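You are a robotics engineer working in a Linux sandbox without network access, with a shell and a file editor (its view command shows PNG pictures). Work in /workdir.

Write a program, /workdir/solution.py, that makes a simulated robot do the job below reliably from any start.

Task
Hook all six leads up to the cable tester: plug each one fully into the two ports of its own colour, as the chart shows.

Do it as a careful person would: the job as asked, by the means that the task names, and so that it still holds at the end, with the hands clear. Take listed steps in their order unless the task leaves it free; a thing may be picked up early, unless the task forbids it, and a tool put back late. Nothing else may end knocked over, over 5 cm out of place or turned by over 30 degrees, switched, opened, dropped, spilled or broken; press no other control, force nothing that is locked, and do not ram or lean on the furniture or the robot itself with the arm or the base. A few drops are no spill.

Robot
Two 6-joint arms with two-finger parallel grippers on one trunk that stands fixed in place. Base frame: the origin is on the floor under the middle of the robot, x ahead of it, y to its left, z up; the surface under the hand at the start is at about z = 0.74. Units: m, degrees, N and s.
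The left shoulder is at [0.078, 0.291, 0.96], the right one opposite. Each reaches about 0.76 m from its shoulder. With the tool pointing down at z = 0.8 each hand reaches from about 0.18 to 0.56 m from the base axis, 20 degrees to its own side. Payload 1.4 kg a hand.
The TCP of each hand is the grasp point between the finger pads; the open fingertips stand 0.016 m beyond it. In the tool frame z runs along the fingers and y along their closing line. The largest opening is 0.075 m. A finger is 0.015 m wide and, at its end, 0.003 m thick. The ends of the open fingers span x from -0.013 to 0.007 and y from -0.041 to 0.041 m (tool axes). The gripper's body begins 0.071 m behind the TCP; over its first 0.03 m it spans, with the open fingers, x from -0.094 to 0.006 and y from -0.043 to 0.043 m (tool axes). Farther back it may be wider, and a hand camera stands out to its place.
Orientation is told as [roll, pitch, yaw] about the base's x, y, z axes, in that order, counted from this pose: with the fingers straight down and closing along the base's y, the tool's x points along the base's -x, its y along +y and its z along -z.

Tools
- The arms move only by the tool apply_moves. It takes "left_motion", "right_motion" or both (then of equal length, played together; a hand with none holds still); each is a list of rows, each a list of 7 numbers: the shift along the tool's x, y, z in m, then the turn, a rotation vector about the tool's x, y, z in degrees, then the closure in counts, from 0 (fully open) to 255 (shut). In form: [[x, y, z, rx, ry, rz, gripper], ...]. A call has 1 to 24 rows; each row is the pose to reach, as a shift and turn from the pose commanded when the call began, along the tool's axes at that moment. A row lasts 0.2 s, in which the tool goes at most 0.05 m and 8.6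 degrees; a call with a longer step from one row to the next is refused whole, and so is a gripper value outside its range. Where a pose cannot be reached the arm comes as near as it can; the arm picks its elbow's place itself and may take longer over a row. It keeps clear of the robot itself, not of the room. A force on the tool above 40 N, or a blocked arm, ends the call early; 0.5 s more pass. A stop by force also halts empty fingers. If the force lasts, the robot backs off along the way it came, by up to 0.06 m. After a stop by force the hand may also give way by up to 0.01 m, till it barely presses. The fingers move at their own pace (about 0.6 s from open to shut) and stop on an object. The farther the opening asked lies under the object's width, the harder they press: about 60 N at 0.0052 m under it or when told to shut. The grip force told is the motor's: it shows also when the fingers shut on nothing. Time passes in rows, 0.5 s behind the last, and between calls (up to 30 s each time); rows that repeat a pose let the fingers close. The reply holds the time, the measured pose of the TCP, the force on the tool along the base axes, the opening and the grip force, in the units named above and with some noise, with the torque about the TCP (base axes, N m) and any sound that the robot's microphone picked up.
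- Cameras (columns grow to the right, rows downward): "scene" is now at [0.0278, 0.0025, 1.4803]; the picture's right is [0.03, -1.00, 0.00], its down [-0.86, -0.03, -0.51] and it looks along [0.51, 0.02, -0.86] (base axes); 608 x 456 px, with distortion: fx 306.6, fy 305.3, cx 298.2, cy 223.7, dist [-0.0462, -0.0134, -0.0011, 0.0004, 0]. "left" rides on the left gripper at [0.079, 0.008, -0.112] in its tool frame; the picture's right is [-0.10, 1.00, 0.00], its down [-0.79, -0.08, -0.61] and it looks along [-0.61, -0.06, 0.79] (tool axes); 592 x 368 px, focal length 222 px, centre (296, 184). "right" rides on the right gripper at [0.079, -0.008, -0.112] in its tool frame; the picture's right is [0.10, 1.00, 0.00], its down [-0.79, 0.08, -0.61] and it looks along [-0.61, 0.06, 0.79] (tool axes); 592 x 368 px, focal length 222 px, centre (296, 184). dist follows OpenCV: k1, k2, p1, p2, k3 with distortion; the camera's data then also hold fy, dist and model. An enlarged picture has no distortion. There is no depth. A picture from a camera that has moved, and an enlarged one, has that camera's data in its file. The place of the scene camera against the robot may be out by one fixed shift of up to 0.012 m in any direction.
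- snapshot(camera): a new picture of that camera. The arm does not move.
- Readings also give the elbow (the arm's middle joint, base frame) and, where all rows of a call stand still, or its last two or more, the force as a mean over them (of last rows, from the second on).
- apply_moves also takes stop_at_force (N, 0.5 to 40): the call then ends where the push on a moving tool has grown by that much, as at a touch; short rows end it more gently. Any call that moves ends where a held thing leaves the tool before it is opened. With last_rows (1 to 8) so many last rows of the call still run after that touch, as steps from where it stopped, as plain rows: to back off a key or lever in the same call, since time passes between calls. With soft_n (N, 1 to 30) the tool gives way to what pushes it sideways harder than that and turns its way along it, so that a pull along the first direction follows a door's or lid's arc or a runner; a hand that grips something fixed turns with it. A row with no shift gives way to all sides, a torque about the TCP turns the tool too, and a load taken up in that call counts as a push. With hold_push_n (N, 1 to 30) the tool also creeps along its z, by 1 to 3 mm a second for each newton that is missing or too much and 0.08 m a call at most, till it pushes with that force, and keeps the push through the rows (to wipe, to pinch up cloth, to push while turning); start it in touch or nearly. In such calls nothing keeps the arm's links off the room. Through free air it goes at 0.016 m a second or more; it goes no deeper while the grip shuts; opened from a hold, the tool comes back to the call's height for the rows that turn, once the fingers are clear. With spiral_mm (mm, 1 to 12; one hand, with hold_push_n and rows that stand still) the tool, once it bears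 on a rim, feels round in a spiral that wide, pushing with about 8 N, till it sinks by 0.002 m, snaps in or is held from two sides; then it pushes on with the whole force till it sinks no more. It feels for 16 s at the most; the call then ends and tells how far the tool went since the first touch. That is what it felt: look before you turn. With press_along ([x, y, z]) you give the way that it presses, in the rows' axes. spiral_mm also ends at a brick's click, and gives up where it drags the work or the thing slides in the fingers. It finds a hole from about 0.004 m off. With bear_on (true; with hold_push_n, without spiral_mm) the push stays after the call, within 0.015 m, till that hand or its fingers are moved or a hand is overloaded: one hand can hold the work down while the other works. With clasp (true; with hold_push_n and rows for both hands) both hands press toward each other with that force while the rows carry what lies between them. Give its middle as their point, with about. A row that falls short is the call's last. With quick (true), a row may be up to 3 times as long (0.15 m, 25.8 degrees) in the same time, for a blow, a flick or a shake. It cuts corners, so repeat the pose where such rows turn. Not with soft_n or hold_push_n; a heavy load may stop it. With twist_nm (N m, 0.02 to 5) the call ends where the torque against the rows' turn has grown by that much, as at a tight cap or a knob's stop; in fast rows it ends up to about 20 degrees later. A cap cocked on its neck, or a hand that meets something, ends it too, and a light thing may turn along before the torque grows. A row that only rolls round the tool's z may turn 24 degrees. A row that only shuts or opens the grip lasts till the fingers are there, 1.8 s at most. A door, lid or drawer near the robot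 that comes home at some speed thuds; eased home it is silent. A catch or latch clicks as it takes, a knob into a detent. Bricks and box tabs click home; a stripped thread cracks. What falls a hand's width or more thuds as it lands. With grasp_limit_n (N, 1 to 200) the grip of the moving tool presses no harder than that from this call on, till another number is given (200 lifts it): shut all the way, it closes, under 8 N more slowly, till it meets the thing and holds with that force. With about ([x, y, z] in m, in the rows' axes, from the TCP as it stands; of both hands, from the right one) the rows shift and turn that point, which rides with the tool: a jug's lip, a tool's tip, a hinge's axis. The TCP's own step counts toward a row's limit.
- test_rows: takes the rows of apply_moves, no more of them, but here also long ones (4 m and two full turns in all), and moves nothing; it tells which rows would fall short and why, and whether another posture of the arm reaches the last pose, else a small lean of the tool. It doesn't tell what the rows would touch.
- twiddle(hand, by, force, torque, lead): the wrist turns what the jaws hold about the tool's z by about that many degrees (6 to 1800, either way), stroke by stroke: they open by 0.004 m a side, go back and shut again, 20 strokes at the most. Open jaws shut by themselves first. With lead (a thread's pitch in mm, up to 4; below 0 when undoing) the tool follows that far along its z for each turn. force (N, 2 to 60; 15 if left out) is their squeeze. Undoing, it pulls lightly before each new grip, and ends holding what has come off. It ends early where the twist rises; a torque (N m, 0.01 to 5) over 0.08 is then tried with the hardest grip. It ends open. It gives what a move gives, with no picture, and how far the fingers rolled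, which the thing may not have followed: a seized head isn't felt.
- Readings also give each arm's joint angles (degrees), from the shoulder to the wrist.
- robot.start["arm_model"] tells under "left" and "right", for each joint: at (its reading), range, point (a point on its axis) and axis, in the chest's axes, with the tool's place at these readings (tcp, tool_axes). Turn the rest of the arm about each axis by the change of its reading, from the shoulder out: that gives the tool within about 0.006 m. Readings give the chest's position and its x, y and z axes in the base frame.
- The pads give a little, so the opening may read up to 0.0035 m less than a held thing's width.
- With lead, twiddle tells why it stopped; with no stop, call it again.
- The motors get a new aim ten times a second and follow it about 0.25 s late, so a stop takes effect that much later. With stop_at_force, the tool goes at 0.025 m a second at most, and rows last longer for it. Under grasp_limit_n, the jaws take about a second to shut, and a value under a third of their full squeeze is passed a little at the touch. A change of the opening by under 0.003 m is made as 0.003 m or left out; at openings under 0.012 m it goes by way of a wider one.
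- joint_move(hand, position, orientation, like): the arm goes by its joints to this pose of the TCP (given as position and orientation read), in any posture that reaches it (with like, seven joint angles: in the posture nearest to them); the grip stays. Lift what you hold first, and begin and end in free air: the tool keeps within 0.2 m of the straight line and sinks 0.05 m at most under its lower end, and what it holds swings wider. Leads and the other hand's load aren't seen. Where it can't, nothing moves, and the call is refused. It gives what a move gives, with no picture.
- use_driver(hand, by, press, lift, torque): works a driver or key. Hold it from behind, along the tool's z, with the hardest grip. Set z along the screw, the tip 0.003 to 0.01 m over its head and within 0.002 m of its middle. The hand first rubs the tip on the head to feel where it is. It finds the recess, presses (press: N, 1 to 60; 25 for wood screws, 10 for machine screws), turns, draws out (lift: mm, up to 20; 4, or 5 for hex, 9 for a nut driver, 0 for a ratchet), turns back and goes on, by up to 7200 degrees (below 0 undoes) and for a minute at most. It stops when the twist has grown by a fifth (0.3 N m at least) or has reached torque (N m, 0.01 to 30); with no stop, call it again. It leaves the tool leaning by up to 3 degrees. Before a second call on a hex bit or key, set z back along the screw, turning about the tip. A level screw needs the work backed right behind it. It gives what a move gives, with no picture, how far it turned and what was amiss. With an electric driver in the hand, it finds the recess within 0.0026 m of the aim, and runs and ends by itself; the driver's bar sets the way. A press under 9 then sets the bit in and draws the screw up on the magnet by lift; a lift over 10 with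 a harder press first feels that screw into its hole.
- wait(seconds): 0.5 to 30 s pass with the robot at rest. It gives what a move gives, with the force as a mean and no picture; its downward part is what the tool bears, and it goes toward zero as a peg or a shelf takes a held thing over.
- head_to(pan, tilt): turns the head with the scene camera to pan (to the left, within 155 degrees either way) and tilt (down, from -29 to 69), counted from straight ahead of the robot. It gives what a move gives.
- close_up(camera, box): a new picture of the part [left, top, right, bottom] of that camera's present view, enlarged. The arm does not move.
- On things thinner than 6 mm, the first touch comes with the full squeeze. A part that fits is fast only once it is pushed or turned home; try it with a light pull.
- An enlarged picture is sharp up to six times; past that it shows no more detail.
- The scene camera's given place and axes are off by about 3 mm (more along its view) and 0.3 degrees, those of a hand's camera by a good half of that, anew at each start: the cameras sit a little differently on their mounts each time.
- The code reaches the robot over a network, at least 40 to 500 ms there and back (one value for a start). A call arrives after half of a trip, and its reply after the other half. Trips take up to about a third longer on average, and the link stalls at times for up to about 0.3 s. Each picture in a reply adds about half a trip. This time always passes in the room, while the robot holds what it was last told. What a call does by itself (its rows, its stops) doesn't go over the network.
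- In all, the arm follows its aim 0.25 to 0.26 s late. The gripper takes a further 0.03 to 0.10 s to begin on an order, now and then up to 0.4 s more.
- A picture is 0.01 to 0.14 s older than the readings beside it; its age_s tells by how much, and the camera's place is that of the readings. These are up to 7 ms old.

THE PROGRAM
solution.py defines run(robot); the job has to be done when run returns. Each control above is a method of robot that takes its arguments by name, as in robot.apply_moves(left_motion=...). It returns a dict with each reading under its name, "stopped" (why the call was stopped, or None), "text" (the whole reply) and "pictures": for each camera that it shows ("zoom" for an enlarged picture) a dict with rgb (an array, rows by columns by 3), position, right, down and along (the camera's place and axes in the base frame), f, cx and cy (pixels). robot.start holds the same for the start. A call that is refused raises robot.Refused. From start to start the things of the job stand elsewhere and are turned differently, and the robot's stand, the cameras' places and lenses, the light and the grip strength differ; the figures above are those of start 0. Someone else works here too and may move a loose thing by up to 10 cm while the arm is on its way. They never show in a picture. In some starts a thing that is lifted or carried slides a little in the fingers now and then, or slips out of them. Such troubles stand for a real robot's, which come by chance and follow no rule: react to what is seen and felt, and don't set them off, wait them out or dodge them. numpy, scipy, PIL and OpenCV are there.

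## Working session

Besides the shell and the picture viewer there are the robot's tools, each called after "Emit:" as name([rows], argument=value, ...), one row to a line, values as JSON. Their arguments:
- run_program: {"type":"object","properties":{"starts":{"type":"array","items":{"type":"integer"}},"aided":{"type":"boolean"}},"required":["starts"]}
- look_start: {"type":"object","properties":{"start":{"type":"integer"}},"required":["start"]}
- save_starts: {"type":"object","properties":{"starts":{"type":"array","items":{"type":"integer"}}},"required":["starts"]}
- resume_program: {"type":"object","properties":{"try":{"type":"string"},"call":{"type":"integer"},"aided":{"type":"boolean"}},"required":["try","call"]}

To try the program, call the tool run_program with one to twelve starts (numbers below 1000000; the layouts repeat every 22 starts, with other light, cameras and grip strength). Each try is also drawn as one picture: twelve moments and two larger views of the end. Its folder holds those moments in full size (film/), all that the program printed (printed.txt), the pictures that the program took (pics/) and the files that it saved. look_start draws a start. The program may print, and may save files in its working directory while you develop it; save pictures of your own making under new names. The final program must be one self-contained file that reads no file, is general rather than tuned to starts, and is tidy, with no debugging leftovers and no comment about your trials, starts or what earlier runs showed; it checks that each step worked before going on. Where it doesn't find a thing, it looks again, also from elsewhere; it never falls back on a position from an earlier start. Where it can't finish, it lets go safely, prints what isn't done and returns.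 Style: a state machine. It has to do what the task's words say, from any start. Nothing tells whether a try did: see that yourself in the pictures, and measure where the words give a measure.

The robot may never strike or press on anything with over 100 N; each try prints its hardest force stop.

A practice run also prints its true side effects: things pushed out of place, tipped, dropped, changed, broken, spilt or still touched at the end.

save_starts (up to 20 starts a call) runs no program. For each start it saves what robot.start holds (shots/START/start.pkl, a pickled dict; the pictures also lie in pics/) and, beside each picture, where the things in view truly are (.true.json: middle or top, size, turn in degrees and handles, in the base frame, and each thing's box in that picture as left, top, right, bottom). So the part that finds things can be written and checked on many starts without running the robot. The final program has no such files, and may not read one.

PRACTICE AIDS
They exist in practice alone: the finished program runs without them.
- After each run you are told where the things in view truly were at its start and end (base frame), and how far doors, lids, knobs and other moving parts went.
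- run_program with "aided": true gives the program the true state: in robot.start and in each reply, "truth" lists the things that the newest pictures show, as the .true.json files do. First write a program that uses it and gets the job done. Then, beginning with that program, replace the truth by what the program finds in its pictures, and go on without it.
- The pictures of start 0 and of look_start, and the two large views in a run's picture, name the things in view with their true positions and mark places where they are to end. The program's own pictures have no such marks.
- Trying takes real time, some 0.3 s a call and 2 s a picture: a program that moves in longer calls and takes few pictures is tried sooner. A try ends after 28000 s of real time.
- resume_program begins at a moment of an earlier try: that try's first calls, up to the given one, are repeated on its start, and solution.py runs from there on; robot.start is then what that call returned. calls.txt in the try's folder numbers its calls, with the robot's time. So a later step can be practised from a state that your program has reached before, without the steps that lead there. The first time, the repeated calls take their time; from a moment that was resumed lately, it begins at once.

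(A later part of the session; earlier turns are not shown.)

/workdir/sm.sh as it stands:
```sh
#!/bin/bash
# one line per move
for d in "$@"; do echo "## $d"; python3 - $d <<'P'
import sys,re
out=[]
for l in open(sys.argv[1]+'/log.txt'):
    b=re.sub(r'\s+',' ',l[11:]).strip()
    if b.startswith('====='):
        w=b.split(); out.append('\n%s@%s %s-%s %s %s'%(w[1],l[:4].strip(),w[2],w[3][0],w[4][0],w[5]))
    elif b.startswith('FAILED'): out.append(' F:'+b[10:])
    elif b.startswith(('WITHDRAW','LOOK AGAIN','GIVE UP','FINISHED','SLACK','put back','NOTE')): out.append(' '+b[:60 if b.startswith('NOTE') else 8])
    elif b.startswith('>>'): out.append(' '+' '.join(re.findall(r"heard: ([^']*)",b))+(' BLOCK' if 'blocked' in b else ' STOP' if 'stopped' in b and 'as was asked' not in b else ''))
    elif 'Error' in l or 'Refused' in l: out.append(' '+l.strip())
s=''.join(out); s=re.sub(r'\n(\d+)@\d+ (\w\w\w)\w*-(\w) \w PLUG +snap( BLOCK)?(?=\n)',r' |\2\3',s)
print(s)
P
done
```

```bash
cd /workdir && cat src/80_job.py
```

```text
# --------------------------------------------------------------------------
# The job, as a state machine: each state does one step, checks it and
# returns the next state.
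# --------------------------------------------------------------------------

HEAD_POSES = ((0, 58), (14, 54), (-14, 54), (0, 45), (30, 50), (-30, 50))
SAFE_HEIGHT = 0.07              # a pinch this high clears the seated plugs and their cables
HOVER = 0.023
GAP, HIGH = 4 * MM, 0.7 * MM    # the pin's tip is lined up this far before and over the port's middle
SEATED_GAP = 2.6 * MM           # a plug that is seen to stand off farther is not home
END_ON = 12                     # degrees of dip from which the camera cannot tell how a held plug points
BACKDROPS = {"red": "blue", "blue": "red", "black": "yellow", "yellow": "green", "green": "yellow", "white": "green"}
TABLE_SEARCH = pose_grid([span(0.015, 0.003), span(0.011, 0.0012), 0], [0, 0, span(16, 4)])
TABLE_DOUBT = spread([6, 6, 1.5], [1, 2, 10])
RAISED_SEARCH = pose_grid([span(0.009, 0.003), span(0.006, 0.0012), 0], [0, span(30, 15), span(12, 6)])
HAND_SEARCH = pose_grid([span(0.01, 0.002), 0, span(0.005, 0.001)], [0, span(21, 3), 0])
MOVE_LIMIT, REFUSAL_LIMIT = 40, 4


class Job:
    def __init__(self, robot):
        self.link = Link(robot)
        self.head = Head(self.link)
        self.arms = [Arm(self.link, side) for side in ("left", "right")]
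        self.seated = set()
        self.setbacks = {name: [] for name in PORTS}    # where each end was taken without getting it home
        self.peeled = []
        self.moves_made = self.fruitless_looks = self.entries = self.refusals = 0
        self.layout = self.move = self.arm = self.end = None
        self.held = self.taken = None   # the plug's pose in the pinch's frame, now and as it was gripped
        self.depth = 0.0                # how far the pin is in its port

    def run(self):
        state = self.set_up
        while state:
            try:
                state = state()
            except self.link.robot.Refused:
                log("NOTE refused", __import__("traceback").format_exc())
                self.refusals += 1
                state = self.set_down if self.arm and self.refusals < REFUSAL_LIMIT else self.give_up

    # -- Getting ready

    def set_up(self):
        for arm in self.arms:
            arm.park()
        if not any(self.head.find_tester(*aim) for aim in HEAD_POSES):
            return self.give_up
        return self.survey if all(self.calibrate(arm) for arm in self.arms) else self.give_up

    def calibrate(self, arm):
        """Finds the camera's place on the hand, then the hand's true pose from two looks at the ports."""
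        arm.base, out = self.head.base, arm.outward
        for y in (0.42, 0.36, 0.24, 0.12):
            arm.move(pose([-0.2, y * out, 0.12], euler(pitch=35)), pace=0.04)
            if arm.find_mount():
                break
        good_looks = 0
        for x, y, z, pitch, yaw in ((-0.15, 0.25, 0.1, 10, -10), (-0.1, 0.12, 0.07, 0, 0),
                                    (-0.12, 0.18, 0.08, 5, 0), (-0.1, 0.22, 0.07, 0, 0)):
            arm.move(pose([x, y * out, z], euler(0, pitch, yaw * out)))
            good_looks += arm.look() is not None
            if good_looks == 2:
                break
        arm.move(at_height(arm.pinch, 0.15))
        arm.park()
        return good_looks == 2

    # -- Choosing

    def survey(self):
        self.layout = Layout(self.head.survey(wide=self.fruitless_looks > 0), set(self.seated))
        tag(seated=self.seated, setbacks={k: list(v) for k, v in self.setbacks.items()}, errors=[a.errors.copy() for a in self.arms])
        if len(self.seated) == len(PORTS) or "pop" in self.link.sounds:
            return self.inspect
        return self.plan

    def plan(self):
        move = Planner(self.layout, self.arms, self.setbacks).best_move(self.peeled)
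        return self.look_again if move is None else self.begin(move)

    def look_again(self):
        log("LOOK AGAIN")
        while self.fruitless_looks < 3:
            self.fruitless_looks += 1
            if self.head.find_tester(*HEAD_POSES[self.fruitless_looks % 3]):
                return self.survey
        return self.give_up

    def inspect(self):
        """Looks whether the plugs that were seated are still home, from elsewhere too if one seems not to be."""
        self.link.sounds = ""
        gaps = dict.fromkeys(sorted(self.seated), np.inf)
        for aim in HEAD_POSES[:3]:
            if max(gaps.values(), default=0) > SEATED_GAP and self.head.find_tester(*aim):
                gaps = {name: min(gap, self.head.plug_gap(*name)) for name, gap in gaps.items()}
        self.seated = {name for name, gap in gaps.items() if gap < np.inf}
        for name in sorted(self.seated):
            if gaps[name] > SEATED_GAP:
                self.seated.remove(name)
                move = Planner(Layout(self.layout.table, set(self.seated)), self.arms, self.setbacks).reseat(name, gaps[name])
                return self.survey if move is None else self.begin(move)
        return self.finish if len(self.seated) == len(PORTS) else self.survey

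    def begin(self, move):
        self.move, self.arm, self.end = move, move.arm, move.end
        tag(move=(self.end.name, self.arm.side, move.place @ move.stance, move.spot, move.way))
        log("=====", self.moves_made, *self.end.name, self.arm.side, move.way.upper(), show(move.place)[[0, 1, 5]], show(move.stance)[4:], "" if move.spot is None else show(move.spot)[[0, 1, 5]])
        self.moves_made += 1
        self.peeled += [self.end.colour] * (move.way == "peel")
        self.fruitless_looks = self.entries = 0
        return self.approach if self.moves_made <= MOVE_LIMIT else self.give_up

    def failed(self, state):
        self.setbacks[self.end.name].append(self.move.place[:2, 3])
        log("FAILED in", __import__("sys")._getframe(1).f_code.co_name)
        return state

    # -- Taking hold

    def approach(self):
        arm, grasp = self.arm, self.move.place @ self.move.stance
        arm.opening = self.move.opening
        if not arm.move(at_height(grasp, 0.14), shifted(grasp, SAFE_HEIGHT * UP), pace=0.04):
            return self.failed(self.clear)
        arm.look()
        if not arm.move(shifted(grasp, HOVER * UP), pace=0.02):
            return self.failed(self.clear)
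        arm.look()
        return self.take_cable if self.move.by_cable else self.take_plug

    def sight_plug(self):
        """The plug's pose as the hand's camera sees it, on the table or raised by a cable; None if not there."""
        arm, end, outline = self.arm, self.end, Silhouette(self.end.colour)
        middle = apply(end.plug, end.kind.middle)
        view = arm.zoom(apply(inv(arm.pinch), middle), 3)
        plug, share = outline.fit(view, inv(arm.camera), end.plug, TABLE_SEARCH, TABLE_DOUBT)
        log("  sight", show(offset(end.plug, plug)), share)
        if share < 0.6 and end.colour in SIDEWAYS:
            tipped, better = Silhouette(end.colour, SIDEWAYS).fit(
                view, inv(arm.camera), at_height(end.plug, end.kind.width / 2), TABLE_SEARCH, TABLE_DOUBT)
            log("  sight sideways", show(offset(end.plug, tipped)), better)
            if better > share + 0.15:
                plug, share = at_height(tipped, end.kind.height / 2), better
        for height in middle[2] + np.array([0.005, 0.015, 0.025]) if share < 0.6 else ():
            guess = shifted(end.plug, self.layout.table.along_sight(middle, height) - middle)
            raised, better = outline.fit(view, inv(arm.camera), guess, RAISED_SEARCH, spread(4, [15, 15, 10]))
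            log("  sight raised", show(offset(end.plug, raised)), better)
            if better > share + 0.15:
                plug, share = raised, better - 0.15
        return plug if share > (0.25 if self.move.way == "slide" else 0.4) else None

    def shut_at(self, place):
        arm, grasp = self.arm, place @ self.move.stance
        arm.lower(grasp)
        arm.grip(0)
        log("  shut", show(offset(grasp, arm.pinch)), "width", arm.reading("gripper_width") / MM, self.end.kind.width / MM)

    def holding(self):
        width, kind = self.arm.reading("gripper_width"), self.end.kind
        if self.move.by_cable:
            return 0.5 * MM < width < 8 * MM
        return kind.width - 3 * MM < width < kind.width + 0.3 * MM and not self.holding_sideways()

    def holding_sideways(self):
        kind = self.end.kind
        return not kind.is_round and kind.height - 3 * MM < self.arm.reading("gripper_width") < kind.height

    def take_plug(self):
        plug = self.sight_plug()
        if plug is None:
            return self.failed(self.clear)
        dip = np.clip(angles(plug)[1], 0, 25) * (self.move.way == "plug")
        self.shut_at(place_on(plug, self.end.kind) @ pose(rotation=euler(pitch=dip)))
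        held = inv(self.arm.pinch) @ plug
        self.held = self.taken = pose([np.hypot(*held[:2, 3]), 0, held[2, 3]], euler(pitch=angles(held)[1]))
        if not self.holding():
            return self.failed(self.roll_over if self.holding_sideways() else self.let_go)
        return {"plug": self.carry, "lift": self.lay_down, "slide": self.drag, "reseat": self.reseat}[self.move.way]

    def take_cable(self):
        self.shut_at(at_height(self.move.place, -3 * MM))
        self.arm.zoom([0, 0, 0.005], 2.5)  # DEV
        if not self.holding():
            return self.failed(self.let_go)
        return self.peel if self.move.way == "peel" else self.drag

    # -- Carrying

    def drag(self):
        move, height = self.move, 5 * MM
        self.arm.move(at_height(self.arm.pinch, height), at_height(move.spot @ move.stance, height), pace=0.012)
        self.setbacks[self.end.name].append(move.place[:2, 3])
        return self.let_go

    def roll_over(self):
        """Tips a flat plug that lies on its side onto its face."""
        arm = self.arm
        rolled = Planner(self.layout, self.arms, self.setbacks).rolled(self.move)
        log("NOTE roll", None if rolled is None else show(rolled))
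        if rolled is None:
            return self.drag if self.move.way == "slide" else self.let_go
        upright = pose(rolled[:3, 3], arm.pinch[:3, :3])
        arm.move(upright, shifted(rolled, 4 * MM * UP), rolled, pace=0.02)
        arm.grip(self.move.opening)
        away = rolled @ inv(PINCH) @ pose([0, 0, -0.035]) @ PINCH
        arm.move(away, at_height(upright, 0.05), pace=0.02)
        return self.clear

    def peel(self):
        """Lifts a lead by its bend till it hangs free of the others, and lays it out again, plugs first."""
        arm, move = self.arm, self.move
        start, spot, top = arm.pinch, move.spot @ move.stance, move.length + 0.05
        room = min(LANDING - spot[0, 3], move.length - 0.03)
        landing = shifted(spot, [room, 0, 0])
        if not arm.move(at_height(start, 0.04), at_height(shifted(start, [0.04, 0, 0]), top), pace=0.02):
            return self.failed(self.set_down)
        arm.move(at_height(landing, top), pace=0.02)
        arm.move(at_height(landing, move.length - 0.01), at_height(spot, max(move.length - room - 0.04, 6 * MM)), pace=0.015)
        return self.let_go

    def bring_to(self, target, retreat):
        """Draws the held plug back, lifts it over the other leads and brings it down to a pose."""
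        start = self.arm.pinch
        back = shifted(start, -retreat * (start @ inv(self.move.stance))[:3, 0])
        way = offset(back, target)
        rise = 0.2 if self.layout.passes_loose_plugs(self.end, target[:2, 3]) else 0.05
        height = SAFE_HEIGHT + rise * np.linalg.norm((target - back)[:2, 3])
        over = [at_height(nudged(back, way * share), height) for share in (0.2, 0.7)]
        return self.arm.move(at_height(back, start[2, 3] + 0.01), at_height(back, SAFE_HEIGHT), *over,
                             at_height(target, SAFE_HEIGHT), target, pace=0.025)

    def lay_down(self):
        spot = self.move.spot @ self.move.stance
        if not (self.bring_to(shifted(spot, HOVER * UP), self.layout.retreat(self.end)) and self.holding()):
            return self.failed(self.set_down)
        self.arm.look()
        self.arm.lower(spot)
        return self.let_go

    def put_back(self):
        """Lays the plug down near its port, to be taken anew."""
        self.move.stance = np.eye(4)
        planner = Planner(self.layout, self.arms, self.setbacks)
        move = planner.lift(self.end, [(self.arm, self.move.stance)], self.arm.pinch[:2, 3])
        self.move.spot = self.move.place if move is None else move.spot
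        log("  put back", show(self.move.spot))
        return self.lay_down

    def pinch_for(self, depth, high=0.0):
        """The pinch's pose at which the pin is this deep in its port."""
        return pose(self.end.port + [depth - self.end.kind.pin, 0, high]) @ inv(self.held)

    def gauging_pose(self):
        """A pose in which the held plug stands out well from what the camera sees behind it."""
        sight = self.held[:3, 3] + 0.3 * self.end.kind.height * UP - self.arm.mount[:3, 3]
        band = PORTS[BACKDROPS[self.end.colour], self.end.box] + 0.018 * UP
        return pose(band - sight * (1 + 0.045 / sight[0]) - self.arm.mount[:3, 3])

    def carry(self):
        arrived = self.bring_to(self.gauging_pose(), self.layout.retreat(self.end))
        if not self.holding():
            return self.failed(self.set_down)
        return self.gauge if arrived else self.failed(self.put_back)

    # -- Plugging in

    def gauge(self):
        """Measures how the plug sits in the fingers, and whether it can go home like that."""
        arm = self.arm
        arm.look()
        view = arm.zoom(apply(self.held, self.end.kind.middle), 5)
        held, share = Silhouette(self.end.colour).fit(view, inv(arm.mount), self.taken, HAND_SEARCH,
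                                                      spread([3, 0.5, 3], [1, 8, 1]))
        log("  gauge", show(held), "change", show(offset(self.held, held))[[0, 2, 4]], share)
        if share < 0.35 or angles(held)[1] > END_ON + 4 * len(self.setbacks[self.end.name][2:]):
            return self.failed(self.put_back)
        self.held = held
        home = self.pinch_for(self.end.kind.pin)
        log("  clearance", self.layout.clearance(home, self.end.kind.width) / MM)
        if self.layout.clearance(home, self.end.kind.width) < 3 * MM or not arm.joints_for(home)[1]:
            return self.failed(self.put_back)
        return self.line_up

    def tip(self, pinch):
        """Where the pin's tip is, from the middle of its port."""
        return apply(pinch @ self.held, [self.end.kind.pin, 0, 0]) - self.end.port

    def line_up(self):
        arm, before = self.arm, self.pinch_for(-0.015)
        arm.move(at_height(before, arm.pinch[2, 3]), before, pace=0.015)
        for attempt in range(7):
            arm.settle(self.pinch_for(-GAP, HIGH))
            seen = arm.look() is not None
            miss = self.tip(arm.pinch) - [-GAP, 0, HIGH]
            log("    miss", miss / MM, "sag", np.degrees(arm.sag))
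            if not self.holding():
                return self.failed(self.set_down)
            if seen and np.linalg.norm(miss[1:]) < (1.0 + 0.15 * attempt) * MM:
                return self.feed
        return self.withdraw

    def press(self, steps):
        """Goes through depths and forces along the pin, then looks how far off the port's axis its tip is."""
        axis, front = self.held[:3, 0], self.held[:3, 3]
        targets = [self.pinch_for(depth, HIGH * (depth < 2 * MM)) for depth, _ in steps]
        heard = len(self.link.sounds)
        self.arm.follow(targets, [force * np.r_[axis, np.cross(front, axis)] for _, force in steps])
        if "snap" in self.link.sounds[heard:]:
            self.seated.add(self.end.name)
        seen = self.arm.look(learn=False)
        tip = self.tip(self.arm.pinch if seen is None else seen)
        log("    press to %.1f f %.0f" % (steps[-1][0] / MM, max(f for _, f in steps)), "tip", tip / MM, self.arm.reading("force"))
        self.depth = tip[0]
        return np.linalg.norm(tip[1:])

    def feed(self):
        """Eases the pin in by short steps, pressing harder only while it is on the port's axis."""
        force, goal = 3.0, max(self.end.kind.pin - 11 * MM, 3 * MM)
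        aside = self.press([(-1.5 * MM, 0), (0, 0), (1.5 * MM, 0), (3 * MM, 0.5), (4 * MM, 1.5), (4 * MM, force)])
        for _ in range(12):
            if self.end.name in self.seated or self.depth > (goal if force < 14 else 4 * MM) and aside < 3.5 * MM:
                return self.press_home
            if aside > (2.2 * MM if self.depth < 1.5 * MM else 3.5 * MM) or force > 14:
                break
            before = self.depth
            ahead = min(before + 5 * MM, self.end.kind.pin)
            aside = self.press([((before + ahead) / 2, force), (ahead, force + 2), (ahead, force + 2)])
            force += 3.5 * (self.depth < before + 2.5 * MM)
        return self.withdraw

    def reseat(self):
        """Takes a plug that was gripped part way out of its port as lined up."""
        self.depth = self.tip(self.arm.pinch)[0]
        self.held = inv(self.arm.pinch) @ pose(self.end.port + [self.depth - self.end.kind.pin, 0, 0])
        return self.press_home

    def press_home(self):
        """Pushes harder each time till the plug snaps in. The wrist is relieved within each call."""
        aside = 0.0
        for top in (20, 26, 32, 34, 34):
            if self.end.name in self.seated or aside > 4.5 * MM:
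                break
            ahead = np.clip(self.end.kind.pin, self.depth + MM, self.depth + 8 * MM)
            aside = self.press([(ahead - MM, force) for force in np.linspace(8, top, 4)]
                               + [(ahead, top * share) for share in (1, 1, 0.66, 0.33, 0.05)])
        self.arm.zoom([0, 0, 0.005], 4)  # DEV
        return self.let_go if self.end.name in self.seated else self.withdraw

    def withdraw(self):
        """Draws the pin out again, for another try or to lay the plug down."""
        log("WITHDRAW")
        force = 4.0
        for _ in range(14):
            before = self.depth
            if before < 1.5 * MM:
                break
            self.press([(before - MM, -force / 3), (before - 2 * MM, -force * 2 / 3), (before - 3 * MM, -force),
                        (before - 3 * MM, -force), (before - 5 * MM, -2)])
            force = min(force + 5, 30) if self.depth > before - 2 * MM else 6.0
        self.seated.discard(self.end.name)
        self.arm.move(self.pinch_for(-0.015), pace=0.008)
        self.arm.take_up_slack()
        self.depth = 0.0
        self.entries += 1
        if not self.holding():
            return self.failed(self.set_down)
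        if self.entries >= 4:
            return self.failed(self.put_back)
        target = self.gauging_pose()
        self.arm.move(at_height(self.arm.pinch, target[2, 3]), target)
        return self.gauge

    # -- Leaving

    def set_down(self):
        """Lowers whatever the fingers still hold to the table."""
        arm = self.arm
        if arm.opening == 0 and arm.reading("gripper_width") > 0.5 * MM:
            below = at_height(arm.pinch, 2 * GRASP_HEIGHT)
            if self.layout.clearance(below, self.move.opening) > 3 * MM and arm.reaches(below):
                arm.move(shifted(below, HOVER * UP), pace=0.02)
            else:
                below = self.move.place @ self.move.stance
                self.bring_to(shifted(below, HOVER * UP), 0.0)
            arm.lower(below)
        return self.let_go

    def let_go(self):
        arm = self.arm
        arm.move(arm.pinch)
        arm.grip(max(arm.reading("gripper_width") + 9 * MM, 14 * MM))
        return self.clear

    def clear(self):
        arm = self.arm
        start = arm.pinch
        arm.move(shifted(start @ pose([-4 * MM, 0, 0]), 0.05 * UP),
                 at_height(shifted(start, [-0.03, 0, 0]), 0.17), pace=0.025)
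        arm.park()
        return self.survey

    def finish(self):
        log("FINISHED")
        print("All six leads are hooked up.")
        return None

    def give_up(self):
        log("GIVE UP")
        self.head.find_tester(0, 58)  # DEV
        missing = [f"{colour} {box}" for colour, box in PORTS if (colour, box) not in self.seated]
        print("Not plugged in:", ", ".join(missing))
        return None


def run(robot):
    Job(robot).run()
```

```bash
cd /workdir && cat src/70_plan.py
```

```text
# --------------------------------------------------------------------------
# Choosing the next move. A "place" is a level pose on a plug or cable, with x
# toward the pin; a "stance" is the hand's pose in that frame.
# --------------------------------------------------------------------------

GRASP_BACK, GRASP_HEIGHT = 19 * MM, 2.5 * MM    # the pinch behind a body's front and over its underside
GRASP_ROOM = 16 * MM                            # how much wider than a thing the fingers open
SLACK_SPAN, TAUT_SPAN = 0.33, 0.42              # distances between the two plugs of a lead
LANDING = -0.045                                # where the pins of a hanging lead are set on the table
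HALF_LEAD = int(CABLE_LENGTH / STRIDE / 2) + 2
# The bow that a hooked-up lead makes, from a port: x, and y toward its other port.
BOW = np.array([[0, 0], [-46, 0], [-68, 7], [-90, 26], [-120, 62], [-150, 105], [-200, 175]]) * MM
PLUGGING_STANCES = [pose(rotation=euler(yaw=yaw)) for yaw in (0, 12, -12, 24, -24)]
STANCES = PLUGGING_STANCES + [pose(euler(yaw=yaw) @ [-pitch / 8 * MM, 0, 0], euler(0, pitch, yaw))
                              for yaw, pitch in ((0, 20), (0, 40), (180, 40), (180, 20), (180, 0))]
UPRIGHT_STANCES = [stance for stance in STANCES if angles(stance)[1] > 30]


def hanging(count):
    """The heights along a cable that comes out of a seated plug."""
    return np.interp(np.arange(count) * STRIDE, [0, 0.05, 0.2], [PORT_HEIGHT, 0.038, 0.015])


def bow_of(colour):
    return np.vstack([along_line(PORTS[colour, box][:2] + BOW * [1, -np.sign(middle)], STRIDE)
                      for box, middle in BOXES.items()])


def place_on(plug, kind):
    middle = apply(plug, [-GRASP_BACK, 0, 0])
    return level(middle, middle[2] - kind.height / 2 + GRASP_HEIGHT, heading(plug))


def places_along(line):
    ways = -np.gradient(line, axis=0)
    return np.array([level(point, 0.0, np.degrees(np.arctan2(way[1], way[0]))) for point, way in zip(line, ways)])


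def slid(place, bearing, lengths):
    """The place moved by each of these lengths in one direction."""
    return np.array([shifted(place, length * euler(yaw=bearing)[:, 0]) for length in lengths])


def hand_points(opening):
    """Points on the fingers, under the gripper's body and under the camera, in the pinch's frame."""
    finger = np.vstack([np.array([[-55, 22, 67]]) * MM, FINGER, np.array([[12, 8, 90], [0, 1.5, 0]]) * MM])
    finger = along_line(finger, 6 * MM) + [0, opening / 2, 0]
    body = patch(np.linspace(-0.055, 0.021, 6), np.linspace(-0.043, 0.043, 9))
    body[:, 2] = 0.114 + 0.85 * body[:, 0]
    camera = patch([-0.15, -0.135, -0.12], [-0.02, -0.007, 0.007, 0.02]) + [0, 0, 0.035]
    return np.vstack([finger, finger * [1, -1, 1], body, camera])


def hindrance(places, opening, nose, points):
    """From 0 to 1, how nearly things with these points get between the fingers or lie over the nose."""
    local = (np.vstack([points, [9, 9, 9]]) - places[:, None, :3, 3]) @ places[:, :3, :3]
    x, aside = local[..., 0], np.maximum(np.abs(local[..., 1]) - opening / 2, 0)
    caught = 1 - ramp(np.hypot(x, 1.5 * aside), 3 * MM, 16 * MM)
    overhead = (local[..., 2] > 10 * MM) & (x > 0) & (x < nose) & (aside == 0)
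    return np.maximum(caught, 0.4 * overhead).max(1)


def nearest(points, others):
    """Each point's distance from the nearest of the others, seen from above."""
    others = np.vstack([np.reshape(others, (-1, 2)), [9, 9]])
    return np.linalg.norm(points[:, None, :2] - others, axis=2).min(1)


class End:
    """A loose end of a lead: the box it belongs in, its plug's pose if seen, and its cable from there."""

    def __init__(self, colour, box, plug, cable):
        self.colour, self.box, self.plug, self.cable = colour, box, plug, cable[:HALF_LEAD]
        self.name, self.mate_name = (colour, box), (colour, other_box(box))
        self.kind, self.port, self.outward = PLUGS[colour], PORTS[colour, box], np.sign(BOXES[box])
        self.opening, self.nose = self.kind.width + GRASP_ROOM, GRASP_BACK + self.kind.pin
        self.place = None if plug is None else place_on(plug, self.kind)
        self.point = cable[0] if plug is None else self.place[:2, 3]
        self.distance = abs(self.point[1] - self.port[1])
        self.strand = np.c_[self.cable, np.full(len(self.cable), 3 * MM)]
        if plug is not None:
            body = patch(np.linspace(-self.kind.length, 4 * MM, 8), np.array([-0.4, 0.4]) * self.kind.width)
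            self.strand = np.vstack([self.strand, apply(plug, body)])

    def room_inside(self, points):
        """How far points lie from the mate's port toward this end's own."""
        return (points[..., 1] - PORTS[self.mate_name][1]) * self.outward

    def hindrance(self, points):
        return hindrance(self.place[None], self.opening, self.nose, points)[0]


class Move:
    """An arm takes an end at a place and plugs it in, or lifts, slides, tugs or peels it to a spot."""

    def __init__(self, way, end, arm, stance, place, spot=None, length=0.0):
        self.way, self.end, self.arm, self.stance, self.place, self.spot = way, end, arm, stance, place, spot
        self.length = length        # how far a peeled lead hangs down
        self.by_cable = way in ("tug", "peel")
        self.opening = GRASP_ROOM if self.by_cable else end.opening


class Layout:
    """The loose ends and everything in their way, as one survey of the table shows them."""

    def __init__(self, table, seated):
        self.table, self.seated = table, seated
        self.ends, self.strands, self.cables = {}, {}, {}
        self.blocks = np.array([BEHIND_BOXES, *map(box_block, BOXES), *(plug_block(*name) for name in seated)])
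        for colour in COLOURS:
            self.read_lead(colour)
        self.strands.update({name: end.strand for name, end in self.ends.items()})

    def read_lead(self, colour):
        table, tail = self.table, PLUGS[colour].tail
        filled = [box for box in BOXES if (colour, box) in self.seated]
        empty = [box for box in BOXES if box not in filled]
        found = table.plugs(colour, filled)[:len(empty)] if empty else []
        plugs, cables = [plug for plug, _ in found], [cable for _, cable in found]
        for box in filled:
            port = PORTS[colour, box]
            cables.append(table.trace(colour, table.along_sight(port + tail, MAP_HEIGHT), 180))
            near = cables[-1][:HALF_LEAD]
            strand = table.along_sight(np.c_[near, np.full(len(near), MAP_HEIGHT)], hanging(len(near)))
            self.strands[colour, box] = np.vstack([np.linspace(port, port + tail, 9), strand])
        self.cables[colour] = [cable[:HALF_LEAD + 4] for cable in cables]
        if len(cables) == 1 and len(cables[0]) > HALF_LEAD:
            cables.insert(len(plugs), cables[0][::-1])
            plugs.append(None)
        if len(plugs) == 2:
            # The plug from which the cable runs anticlockwise goes to the left box, which leaves no loop.
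            ring = np.vstack([cables[0][:HALF_LEAD], cables[1][:HALF_LEAD][::-1]])
            if cv2.contourArea(ring.astype(np.float32), oriented=True) < 0:
                empty.reverse()
        for box, plug, cable in zip(empty, plugs, cables):
            self.ends[colour, box] = End(colour, box, plug, cable)

    def others(self, end, but=()):
        """Points along all the other ends of leads."""
        return np.vstack([np.zeros((0, 3))] + [points for name, points in self.strands.items()
                                               if name != end.name and name not in but])

    def clearance(self, pinch, opening):
        """The hand's distance from the boxes and from the seated plugs."""
        points = apply(pinch, hand_points(opening))[:, None]
        return np.linalg.norm(points - np.clip(points, self.blocks[:, 0], self.blocks[:, 1]), axis=2).min()

    def neighbours(self, end):
        return [other for other in self.ends.values() if other.colour != end.colour]

    def covered_by(self, end):
        """How many loose plugs would lie under this lead once it is hooked up."""
        bow = np.insert(bow_of(end.colour), 2, PORT_HEIGHT, axis=1)
        return sum(other.hindrance(bow) for other in self.neighbours(end) if other.plug is not None)

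    def crossings(self, lower, upper):
        """The points at which one lead lies under another."""
        return np.vstack([np.zeros((0, 2))] + [self.table.crossings(lower, cable, [upper])
                                               for cable in self.cables[lower]])

    def is_pinned(self, end):
        """Whether this end's cable first meets one of the other loose leads from below."""
        cable = np.vstack([end.cable, self.strands.get(end.mate_name, end.strand)[HALF_LEAD::-1, :2]])

        def first(crossings):
            return np.min(np.flatnonzero(nearest(cable, crossings) < 8 * MM), initial=len(cable))

        return any(first(self.crossings(end.colour, colour)) < first(self.crossings(colour, end.colour))
                   for colour in {other.colour for other in self.neighbours(end)})

    def journey(self, colour):
        """How far to the left a lead has to go to lie between its ports."""
        return np.mean([PORTS[colour, box][1] for box in BOXES]) - np.mean([cable[0, 1] for cable in self.cables[colour]])

    def needs_peeling(self, end):
        """Of two linked leads that go the same way, one with round plugs is peeled, else the outer one."""
        def rank(colour):
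            return PLUGS[colour].is_round, abs(self.journey(colour))

        return any(rank(end.colour) > rank(colour) and self.journey(end.colour) * self.journey(colour) > 0
                   and len(self.crossings(end.colour, colour)) and len(self.crossings(colour, end.colour))
                   for colour in {other.colour for other in self.neighbours(end)})

    def passes_loose_plugs(self, end, goal):
        return any((other.point[1] - end.point[1]) * (other.point[1] - goal[1]) < 0 for other in self.neighbours(end))

    def retreat(self, end):
        """How far a plug has to be drawn back before it can be lifted without hooking a cable."""
        x, y, z = apply(inv(end.place), self.others(end)).T
        overhead = (z > 10 * MM) & (x > 0) & (np.abs(y) < end.opening / 2)
        return np.max(end.nose + 6 * MM - x[overhead], initial=0.012)


class Planner:
    """Picks the move that gets on with the job and least disturbs the leads that are still loose."""

    def __init__(self, layout, arms, setbacks):
        self.layout, self.arms, self.setbacks = layout, arms, setbacks

    def best_move(self, peeled):
        layout, ends = self.layout, self.layout.ends.values()
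        grips = {end.name: self.free_grips(end) for end in ends}
        peels = {end.colour: self.peel(end) for end in ends if end.outward > 0 and end.mate_name in layout.ends
                 and peeled.count(end.colour) < 3 and layout.needs_peeling(end)}
        costs = {end.name: 0.9 if peels.get(end.colour) else self.cost(end, not grips[end.name]) for end in ends}
        ranked = sorted(ends, key=lambda end: costs[end.name])
        log("  ranks", " ".join("%s-%s%s %.1f" % (e.colour[:3], e.box[0], "" if grips[e.name] else "!", costs[e.name]) for e in ranked))
        return next(filter(None, (peels.get(end.colour) or self.move_for(end, grips[end.name]) for end in ranked)), None)

    # -- Which end is next

    def must_make_way(self, end):
        """Whether this end lies where its mate, which is nearer its port, would have to cross it."""
        mate = self.layout.ends.get(end.mate_name)
        return mate is not None and mate.distance < end.distance and end.room_inside(end.point) < 0.028

    def cost(self, end, stuck):
        """First the plugs near their ports, then their mates from the middle out, then the outlying leads."""
        layout, mate = self.layout, self.layout.ends.get(end.mate_name)
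        cost = 0.5 * len(self.setbacks[end.name])
        if mate is None:
            return (cost + 1 + 6 * abs(PORTS[end.mate_name][1]) + 1.5 * layout.is_pinned(end)
                    + 0.2 * layout.covered_by(end) + 0.5 * stuck)
        near, far = sorted((end, mate), key=lambda either: either.distance)
        first = far if self.must_make_way(far) else near
        outlying = ramp(-far.room_inside(far.point), 0.02, 0.07)
        if stuck:
            return cost + 0.8 + 4.2 * outlying + (end is not first) * (1 - outlying)
        return cost + near.distance + abs(end.point[1]) + 5.5 * outlying + 6 * (end is not first)

    # -- How the hand can take it

    def can_stand(self, arm, pinch, opening):
        return self.layout.clearance(pinch, opening) > 3 * MM and arm.reaches(pinch)

    def grips(self, place, opening, stances=STANCES):
        """The arms and stances in which a place can be taken, the plainest first."""
        arms = sorted(self.arms, key=lambda arm: -arm.outward * (place[1, 3] - arm.base[1, 3]))
        return [(arm, stance) for stance in stances for arm in arms if self.can_stand(arm, place @ stance, opening)]

    def tries_at(self, end, point):
        """How often taking this end at this point has come to nothing."""
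        return sum(np.linalg.norm(point - tried) < 0.012 for tried in self.setbacks[end.name])

    def free_grips(self, end):
        if end.plug is None or self.tries_at(end, end.point) > 1 or end.hindrance(self.layout.others(end)) > 0.8:
            return []
        return self.grips(end.place, end.opening)

    def plugging_grips(self, end, place):
        home = pose(end.port - [GRASP_BACK - 8 * MM, 0, 5 * MM])
        arms = sorted(self.arms, key=lambda arm: -arm.outward * (end.port[1] - arm.base[1, 3]))
        arms = [arm for arm in arms if arm.reaches(home)]
        return ((arm, stance) for stance in PLUGGING_STANCES for arm in arms
                if self.can_stand(arm, place @ stance, end.opening))

    # -- Where it goes

    def move_for(self, end, grips):
        if not grips:
            blocker = self.blocker(end)
            return blocker and self.drag(blocker) or self.drag(end)
        if self.must_make_way(end):
            return self.lift(end, grips) or self.plug(end) or self.drag(end)
        return self.plug(end) or self.lift(end, grips) or self.drag(end)

    def blocker(self, end):
        """Another loose plug that keeps the fingers off this one and can itself be taken."""
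        for other in self.layout.ends.values():
            if (other is not end and end.plug is not None and np.linalg.norm(other.point - end.point) < 0.08
                    and len(self.setbacks[other.name]) <= len(self.setbacks[end.name])
                    and end.hindrance(other.strand) > 0.8 and self.free_grips(other)):
                return other
        return None

    def anchor(self, end):
        mate = self.layout.ends.get(end.mate_name)
        return PORTS[end.mate_name][:2] if mate is None else mate.point

    def plug(self, end):
        grip = next(self.plugging_grips(end, end.place), None)
        if grip is None or np.linalg.norm(self.anchor(end) - end.port[:2]) > TAUT_SPAN:
            return None
        return Move("plug", end, *grip, end.place)

    def reseat(self, name, gap):
        """Pushes home a plug that hangs part way out of its port."""
        end = End(*name, pose(PORTS[name] - [gap, 0, 0]), np.zeros((0, 2)))
        grip = next(self.plugging_grips(end, end.place), None)
        return grip and Move("reseat", end, *grip, end.place)

    def resting_spots(self, end):
        """Places for a plug between its ports, each turned as the springy cable will leave it there."""
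        points = patch(np.arange(-0.26, -0.055, 0.015), span(0.36, 0.012))[:, :2]
        chords = points - self.anchor(end)
        spans = np.linalg.norm(chords, axis=1)
        usable = ((end.room_inside(points) > 0.045) & (spans < SLACK_SPAN) & (chords[:, 1] * end.outward > 0.04)
                  & (points[:, 0] + end.nose < -0.012))
        turns = np.arcsin(spans[usable] / (CABLE_LENGTH + 0.06)) - np.arcsin(chords[usable, 0] / spans[usable])
        return np.reshape([level(point, GRASP_HEIGHT, end.outward * np.clip(0.7 * np.degrees(turn), -20, 70))
                           for point, turn in zip(points[usable], turns)], (-1, 4, 4))

    def lift(self, end, grips, start=None):
        """Lays a plug on a free spot, if possible one from which an arm can take it to its port."""
        spots, others = self.resting_spots(end), self.layout.others(end)
        points = spots[:, :2, 3]
        costs = 4 * np.linalg.norm(points - (end.point if start is None else start), axis=1)
        costs += 2 * (nearest(points, self.setbacks[end.name] + [end.point]) < 0.02)
        for ahead, weight in ((0, 2), (0.015, 1), (-0.015, 1), (-0.04, 0.6)):
            costs += weight * hindrance(spots @ pose([ahead, 0, 0]), end.opening + 8 * MM, end.nose, others)
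        for crossing in self.layout.table.crossings(end.colour, end.cable, set(COLOURS) - {end.colour})[:1]:
            costs += 6 * ramp(unit(points - crossing) @ unit(crossing - end.point), 0.1, 0.6)
        costs += [1.5 * self.layout.passes_loose_plugs(end, point) for point in points]
        shortening = np.linalg.norm(end.point - end.cable[-1]) - np.linalg.norm(points - end.cable[-1], axis=1)
        costs += 8 * np.maximum(shortening - 0.05, 0)
        best, least = None, 6.0
        for _ in range(min(40, len(spots))):
            spot, cost = spots[np.argmin(costs)], costs.min()
            if cost >= least:
                break
            grip = next((grip for grip in grips if self.can_stand(grip[0], spot @ grip[1], end.opening + 6 * MM)), None)
            if grip and not any(self.plugging_grips(end, shifted(spot, [0, -0.03 * end.outward, 0]))):
                cost += 1.0 if self.must_make_way(end) else 3.0
                costs += (np.abs(points[:, 1] - spot[1, 3]) < 0.015) * 0.3
            if grip and cost < least:
                best, least = Move("lift", end, *grip, end.place, spot), cost
            costs += (np.linalg.norm(points - spot[:2, 3], axis=1) < 0.02) * 9
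        return best

    def rolled(self, move):
        """A pose of the hand that tips a flat plug, held on its side, most of the way over; None if there is no room."""
        turn = 58 * (-1) ** len(self.setbacks[move.end.name])
        pinches = (at_height(place, 9 * MM) @ pose(rotation=euler(roll)) @ move.stance
                   for place in slid(move.place, heading(move.place) + 180, (0.005, 0.02, 0.04, 0.06))
                   for roll in (turn, -turn))
        return next((pinch for pinch in pinches if self.can_stand(move.arm, pinch, move.opening)), None)

    def peel(self, first):
        """Takes a lead as near its bend as it lies free, to lay it out in the freest lane near by."""
        ends = first, self.layout.ends[first.mate_name]
        others = self.layout.others(first, but=[first.mate_name])
        lanes = span(0.38, 0.01)
        costs = 7 * np.abs(lanes - np.mean([end.point[1] for end in ends]))
        for xs, weight in ((np.arange(-0.16, -0.02, 0.02), 2), (np.arange(-0.3, -0.16, 0.02), 0.5)):
            room = nearest(patch(xs, lanes), others[:, :2]).reshape(len(xs), -1).min(0)
            costs += weight * (1 - ramp(room, 0, 0.1))
        takes = []
        for end in ends:
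            places = places_along(end.cable)
            lengths = CABLE_LENGTH / 2 + np.abs(CABLE_LENGTH / 2 - STRIDE * np.arange(len(places)))
            takes += [(length + 0.15 * blocked, end, place, length - end.kind.tail[0] + end.kind.pin)
                      for length, blocked, place in zip(lengths, hindrance(places, GRASP_ROOM, 0, others), places)
                      if blocked < 0.5 and length < 0.75 * CABLE_LENGTH and not self.tries_at(end, place[:2, 3])]
        for _, end, place, length in sorted(takes, key=lambda take: take[0]):
            for arm, stance in self.grips(place, GRASP_ROOM, UPRIGHT_STANCES):
                for x in np.arange(LANDING + 0.03 - length, -0.2, 0.01):
                    spot = level([x, lanes[np.argmin(costs)]], 0.0, 90 * end.outward)
                    if self.can_stand(arm, spot @ stance, GRASP_ROOM):
                        return Move("peel", end, arm, stance, place, spot, length)
        return None

    def awkwardness(self, end, places):
        """How hard the plug would be to take at each of these places."""
        x, y = places[:, :2, 3].T
        return (1.5 * hindrance(places, end.opening + 0.015, end.nose, self.layout.others(end))
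                + 1.5 * ramp(x, -0.09, -0.03) + ramp(-x, 0.2, 0.28) + ramp(np.abs(y), 0.36, 0.5))

    def drag(self, end):
        """Draws a plug that cannot be lifted as it lies into the open, by its body or by its cable."""
        others, lengths, choices = self.layout.others(end), np.arange(12) * 0.01, []
        loose = self.layout.others(end, but=self.layout.seated)
        takes = [("tug", GRASP_ROOM, 2 * i, place) for i, place in enumerate(places_along(end.cable)[::2]) if i]
        takes += [] if end.plug is None else [("slide", end.opening, 0, end.place)]
        for way, opening, index, place in takes:
            options = []
            for turn in span(150, 30) if way == "slide" else span(60, 30):
                spots = results = slid(place, heading(place) + 180 + turn, lengths)
                blocked = hindrance(spots, opening, 0, others)
                if way == "slide":
                    costs = 0.5 * blocked[0] + 25 * np.maximum.accumulate(blocked) * np.maximum(lengths - 0.035, 0)
                    costs[2:] += 1.2 * np.maximum.accumulate(hindrance(spots[2:], opening, 0, loose))
                else:
                    trail = np.vstack([end.point, end.cable[1:index], spots[:, :2, 3]])
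                    results = places_along(along_line(trail, 0.01))[:len(lengths)]
                    costs = 3 * blocked[0] + 0.25 * np.cumsum(np.maximum.accumulate(blocked)) + abs(turn) / 200
                costs += self.awkwardness(end, results) + 3 * np.abs(lengths - 0.05)
                options.append((costs[3:].min(), spots[3 + np.argmin(costs[3:])]))
            handicap = 4 * index * STRIDE + 0.8 * self.tries_at(end, place[:2, 3])
            choices += [(cost + handicap, way, opening, index, place, spot) for cost, spot in options]
        grips = {}
        for cost, way, opening, index, place, spot in sorted(choices, key=lambda choice: choice[0]):
            if index not in grips:
                grips[index] = self.grips(place, opening + 4 * MM)
            for arm, stance in grips[index]:
                if self.can_stand(arm, spot @ stance, opening + 4 * MM):
                    log("  drag cost", cost, index)
                    return Move(way, end, arm, stance, place, spot)
        return None
```

```bash
cd /workdir && cp solution.py old/solution_021.py; ./sm.sh runs/021_* | sed 's/  */ /g' | tr '\n' ' ' | sed 's/## /\n/g'
```

```text
runs/021_start22  |whiS |redR |bluS 3@117 green-S r PEEL |greR |redS |whiR |bluR |greS 9@290 black-R r SLIDE 10@306 yellow-R l TUG F:take_cable 11@321 yellow-R l TUG  12@337 black-S l LIFT |blaR |blaS 15@417 yellow-R l LIFT |yelS 17@464 yellow-R r PLUG snap FINISHED 
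runs/021_start24  |whiS 1@57 red-S r LIFT |redR |bluS |greR |redS 6@199 white-R r PLUG BLOCK BLOCK BLOCK BLOCK WITHDRAW pop F:gauge put back |whiR |bluR 9@338 green-S r TUG  10@354 green-S r PLUG WITHDRAW snap 11@409 yellow-R l LIFT |yelS |yelR 14@484 black-S r LIFT |blaR 16@535 black-S r PLUG snap FINISHED 
runs/021_start26  |whiS |redR |bluS |greR |redS |whiR |bluR 7@247 green-S r PLUG WITHDRAW snap 8@296 black-S r LIFT |blaR |blaS 11@375 yellow-R l LIFT |yelS 13@422 yellow-R r PLUG snap FINISHED 
runs/021_start27  0@25 red-S r LIFT |redR |bluS |greR 4@134 white-S l PEEL STOP F:take_cable 5@151 white-R l PEEL |whiS 7@205 red-S l SLIDE |whiR 9@257 red-S l TUG |redS |bluR 12@338 green-S r LIFT |greS 14@387 yellow-R l LIFT |yelS 16@434 yellow-R l LIFT |yelR 18@483 black-S r LIFT 19@502 black-R r PLUG BLOCK snap BLOCK 20@536 black-S r LIFT 21@555 black-S r LIFT 22@574 black-S l PLUG snap FINISHED 
runs/021_start28  |whiS 1@59 red-S r LIFT |redR |greR |bluS 5@172 red-S r TUG 6@188 red-S l PLUG F:take_plug 7@204 red-S l PLUG F:take_plug 8@220 blue-R l LIFT 9@239 blue-R r PLUG WITHDRAW F:gauge put back |greS 11@309 blue-R r PLUG F:gauge put back 12@331 white-R l TUG 13@348 blue-R r PLUG F:gauge put back 14@370 red-S r TUG  15@387 white-R r PLUG F:take_plug |redS 17@435 blue-R l LIFT F:take_plug 18@445 white-R r PLUG F:take_plug 19@455 blue-R l LIFT F:take_plug 20@465 white-R r PLUG F:take_plug 21@475 blue-R l TUG  22@491 white-R r PLUG F:take_plug 23@507 white-R r TUG |whiR 25@555 blue-R r PLUG WITHDRAW WITHDRAW WITHDRAW WITHDRAW F:withdraw put back 26@638 black-S r LIFT |blaR |blaS 29@715 blue-R r PLUG STOP WITHDRAW WITHDRAW WITHDRAW WITHDRAW F:withdraw put back 30@800 yellow-R l LIFT |yelS |yelR 33@877 blue-R r PLUG WITHDRAW WITHDRAW WITHDRAW snap FINISHED 
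runs/021_start29  0@25 white-R l LIFT |whiS 2@78 red-S r LIFT |redR |bluS 5@157 green-S r PEEL |greR 7@206 white-R l TUG |whiR 9@258 red-S l TUG  10@274 red-S l TUG |bluR 12@322 red-S r TUG |redS 14@368 green-S r TUG F:take_cable 15@383 green-S r TUG  16@399 green-S l PLUG F:gauge put back |greS 18@457 yellow-R l LIFT |yelS |yelR 21@532 black-S r LIFT |blaR 23@583 black-S l PLUG snap FINISHED 
runs/021_start31  |redR |whiS |bluS 3@119 green-R r PLUG WITHDRAW snap 4@170 yellow-R l PEEL |redS |whiR |bluR |greS 9@321 black-S r TUG  10@337 yellow-R l LIFT |yelS 12@384 yellow-R l LIFT 13@404 yellow-R l LIFT 14@423 yellow-R l LIFT 15@442 yellow-R l LIFT 16@461 yellow-R l LIFT 17@480 yellow-R l LIFT 18@499 yellow-R l LIFT 19@518 yellow-R l LIFT 20@537 yellow-R l LIFT 21@556 yellow-R l LIFT 22@575 yellow-R l LIFT 23@594 yellow-R l LIFT 24@613 yellow-R l LIFT 25@632 yellow-R l LIFT 26@651 yellow-R l LIFT 27@670 yellow-R l LIFT 28@689 yellow-R l LIFT 29@708 yellow-R l LIFT 30@727 yellow-R l LIFT 31@746 yellow-R l LIFT 32@765 yellow-R l LIFT 33@784 yellow-R l LIFT 34@803 yellow-R l LIFT 35@822 yellow-R l LIFT 36@841 yellow-R l LIFT 37@860 yellow-R l LIFT 38@879 yellow-R l LIFT 39@898 yellow-R l LIFT 40@917 yellow-R l LIFT GIVE UP 
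runs/021_start32  |whiS |redR |bluS |greR 4@147 black-R r PEEL  5@166 black-S r PEEL  6@186 red-S r LIFT |redS |whiR 9@269 blue-R r PLUG WITHDRAW SLACK [- F:gauge put back  10@313 green-S r PLUG STOP F:carry put back 11@333 blue-R r PLUG F:take_plug |bluR 13@371 green-S r SLIDE 14@387 green-S r TUG |greS 16@435 black-R r SLIDE 17@451 black-S r TUG  18@467 black-S r SLIDE 19@483 yellow-R l LIFT |yelS |yelR 22@560 black-S r LIFT |blaR 24@609 black-S r PLUG snap FINISHED 
```

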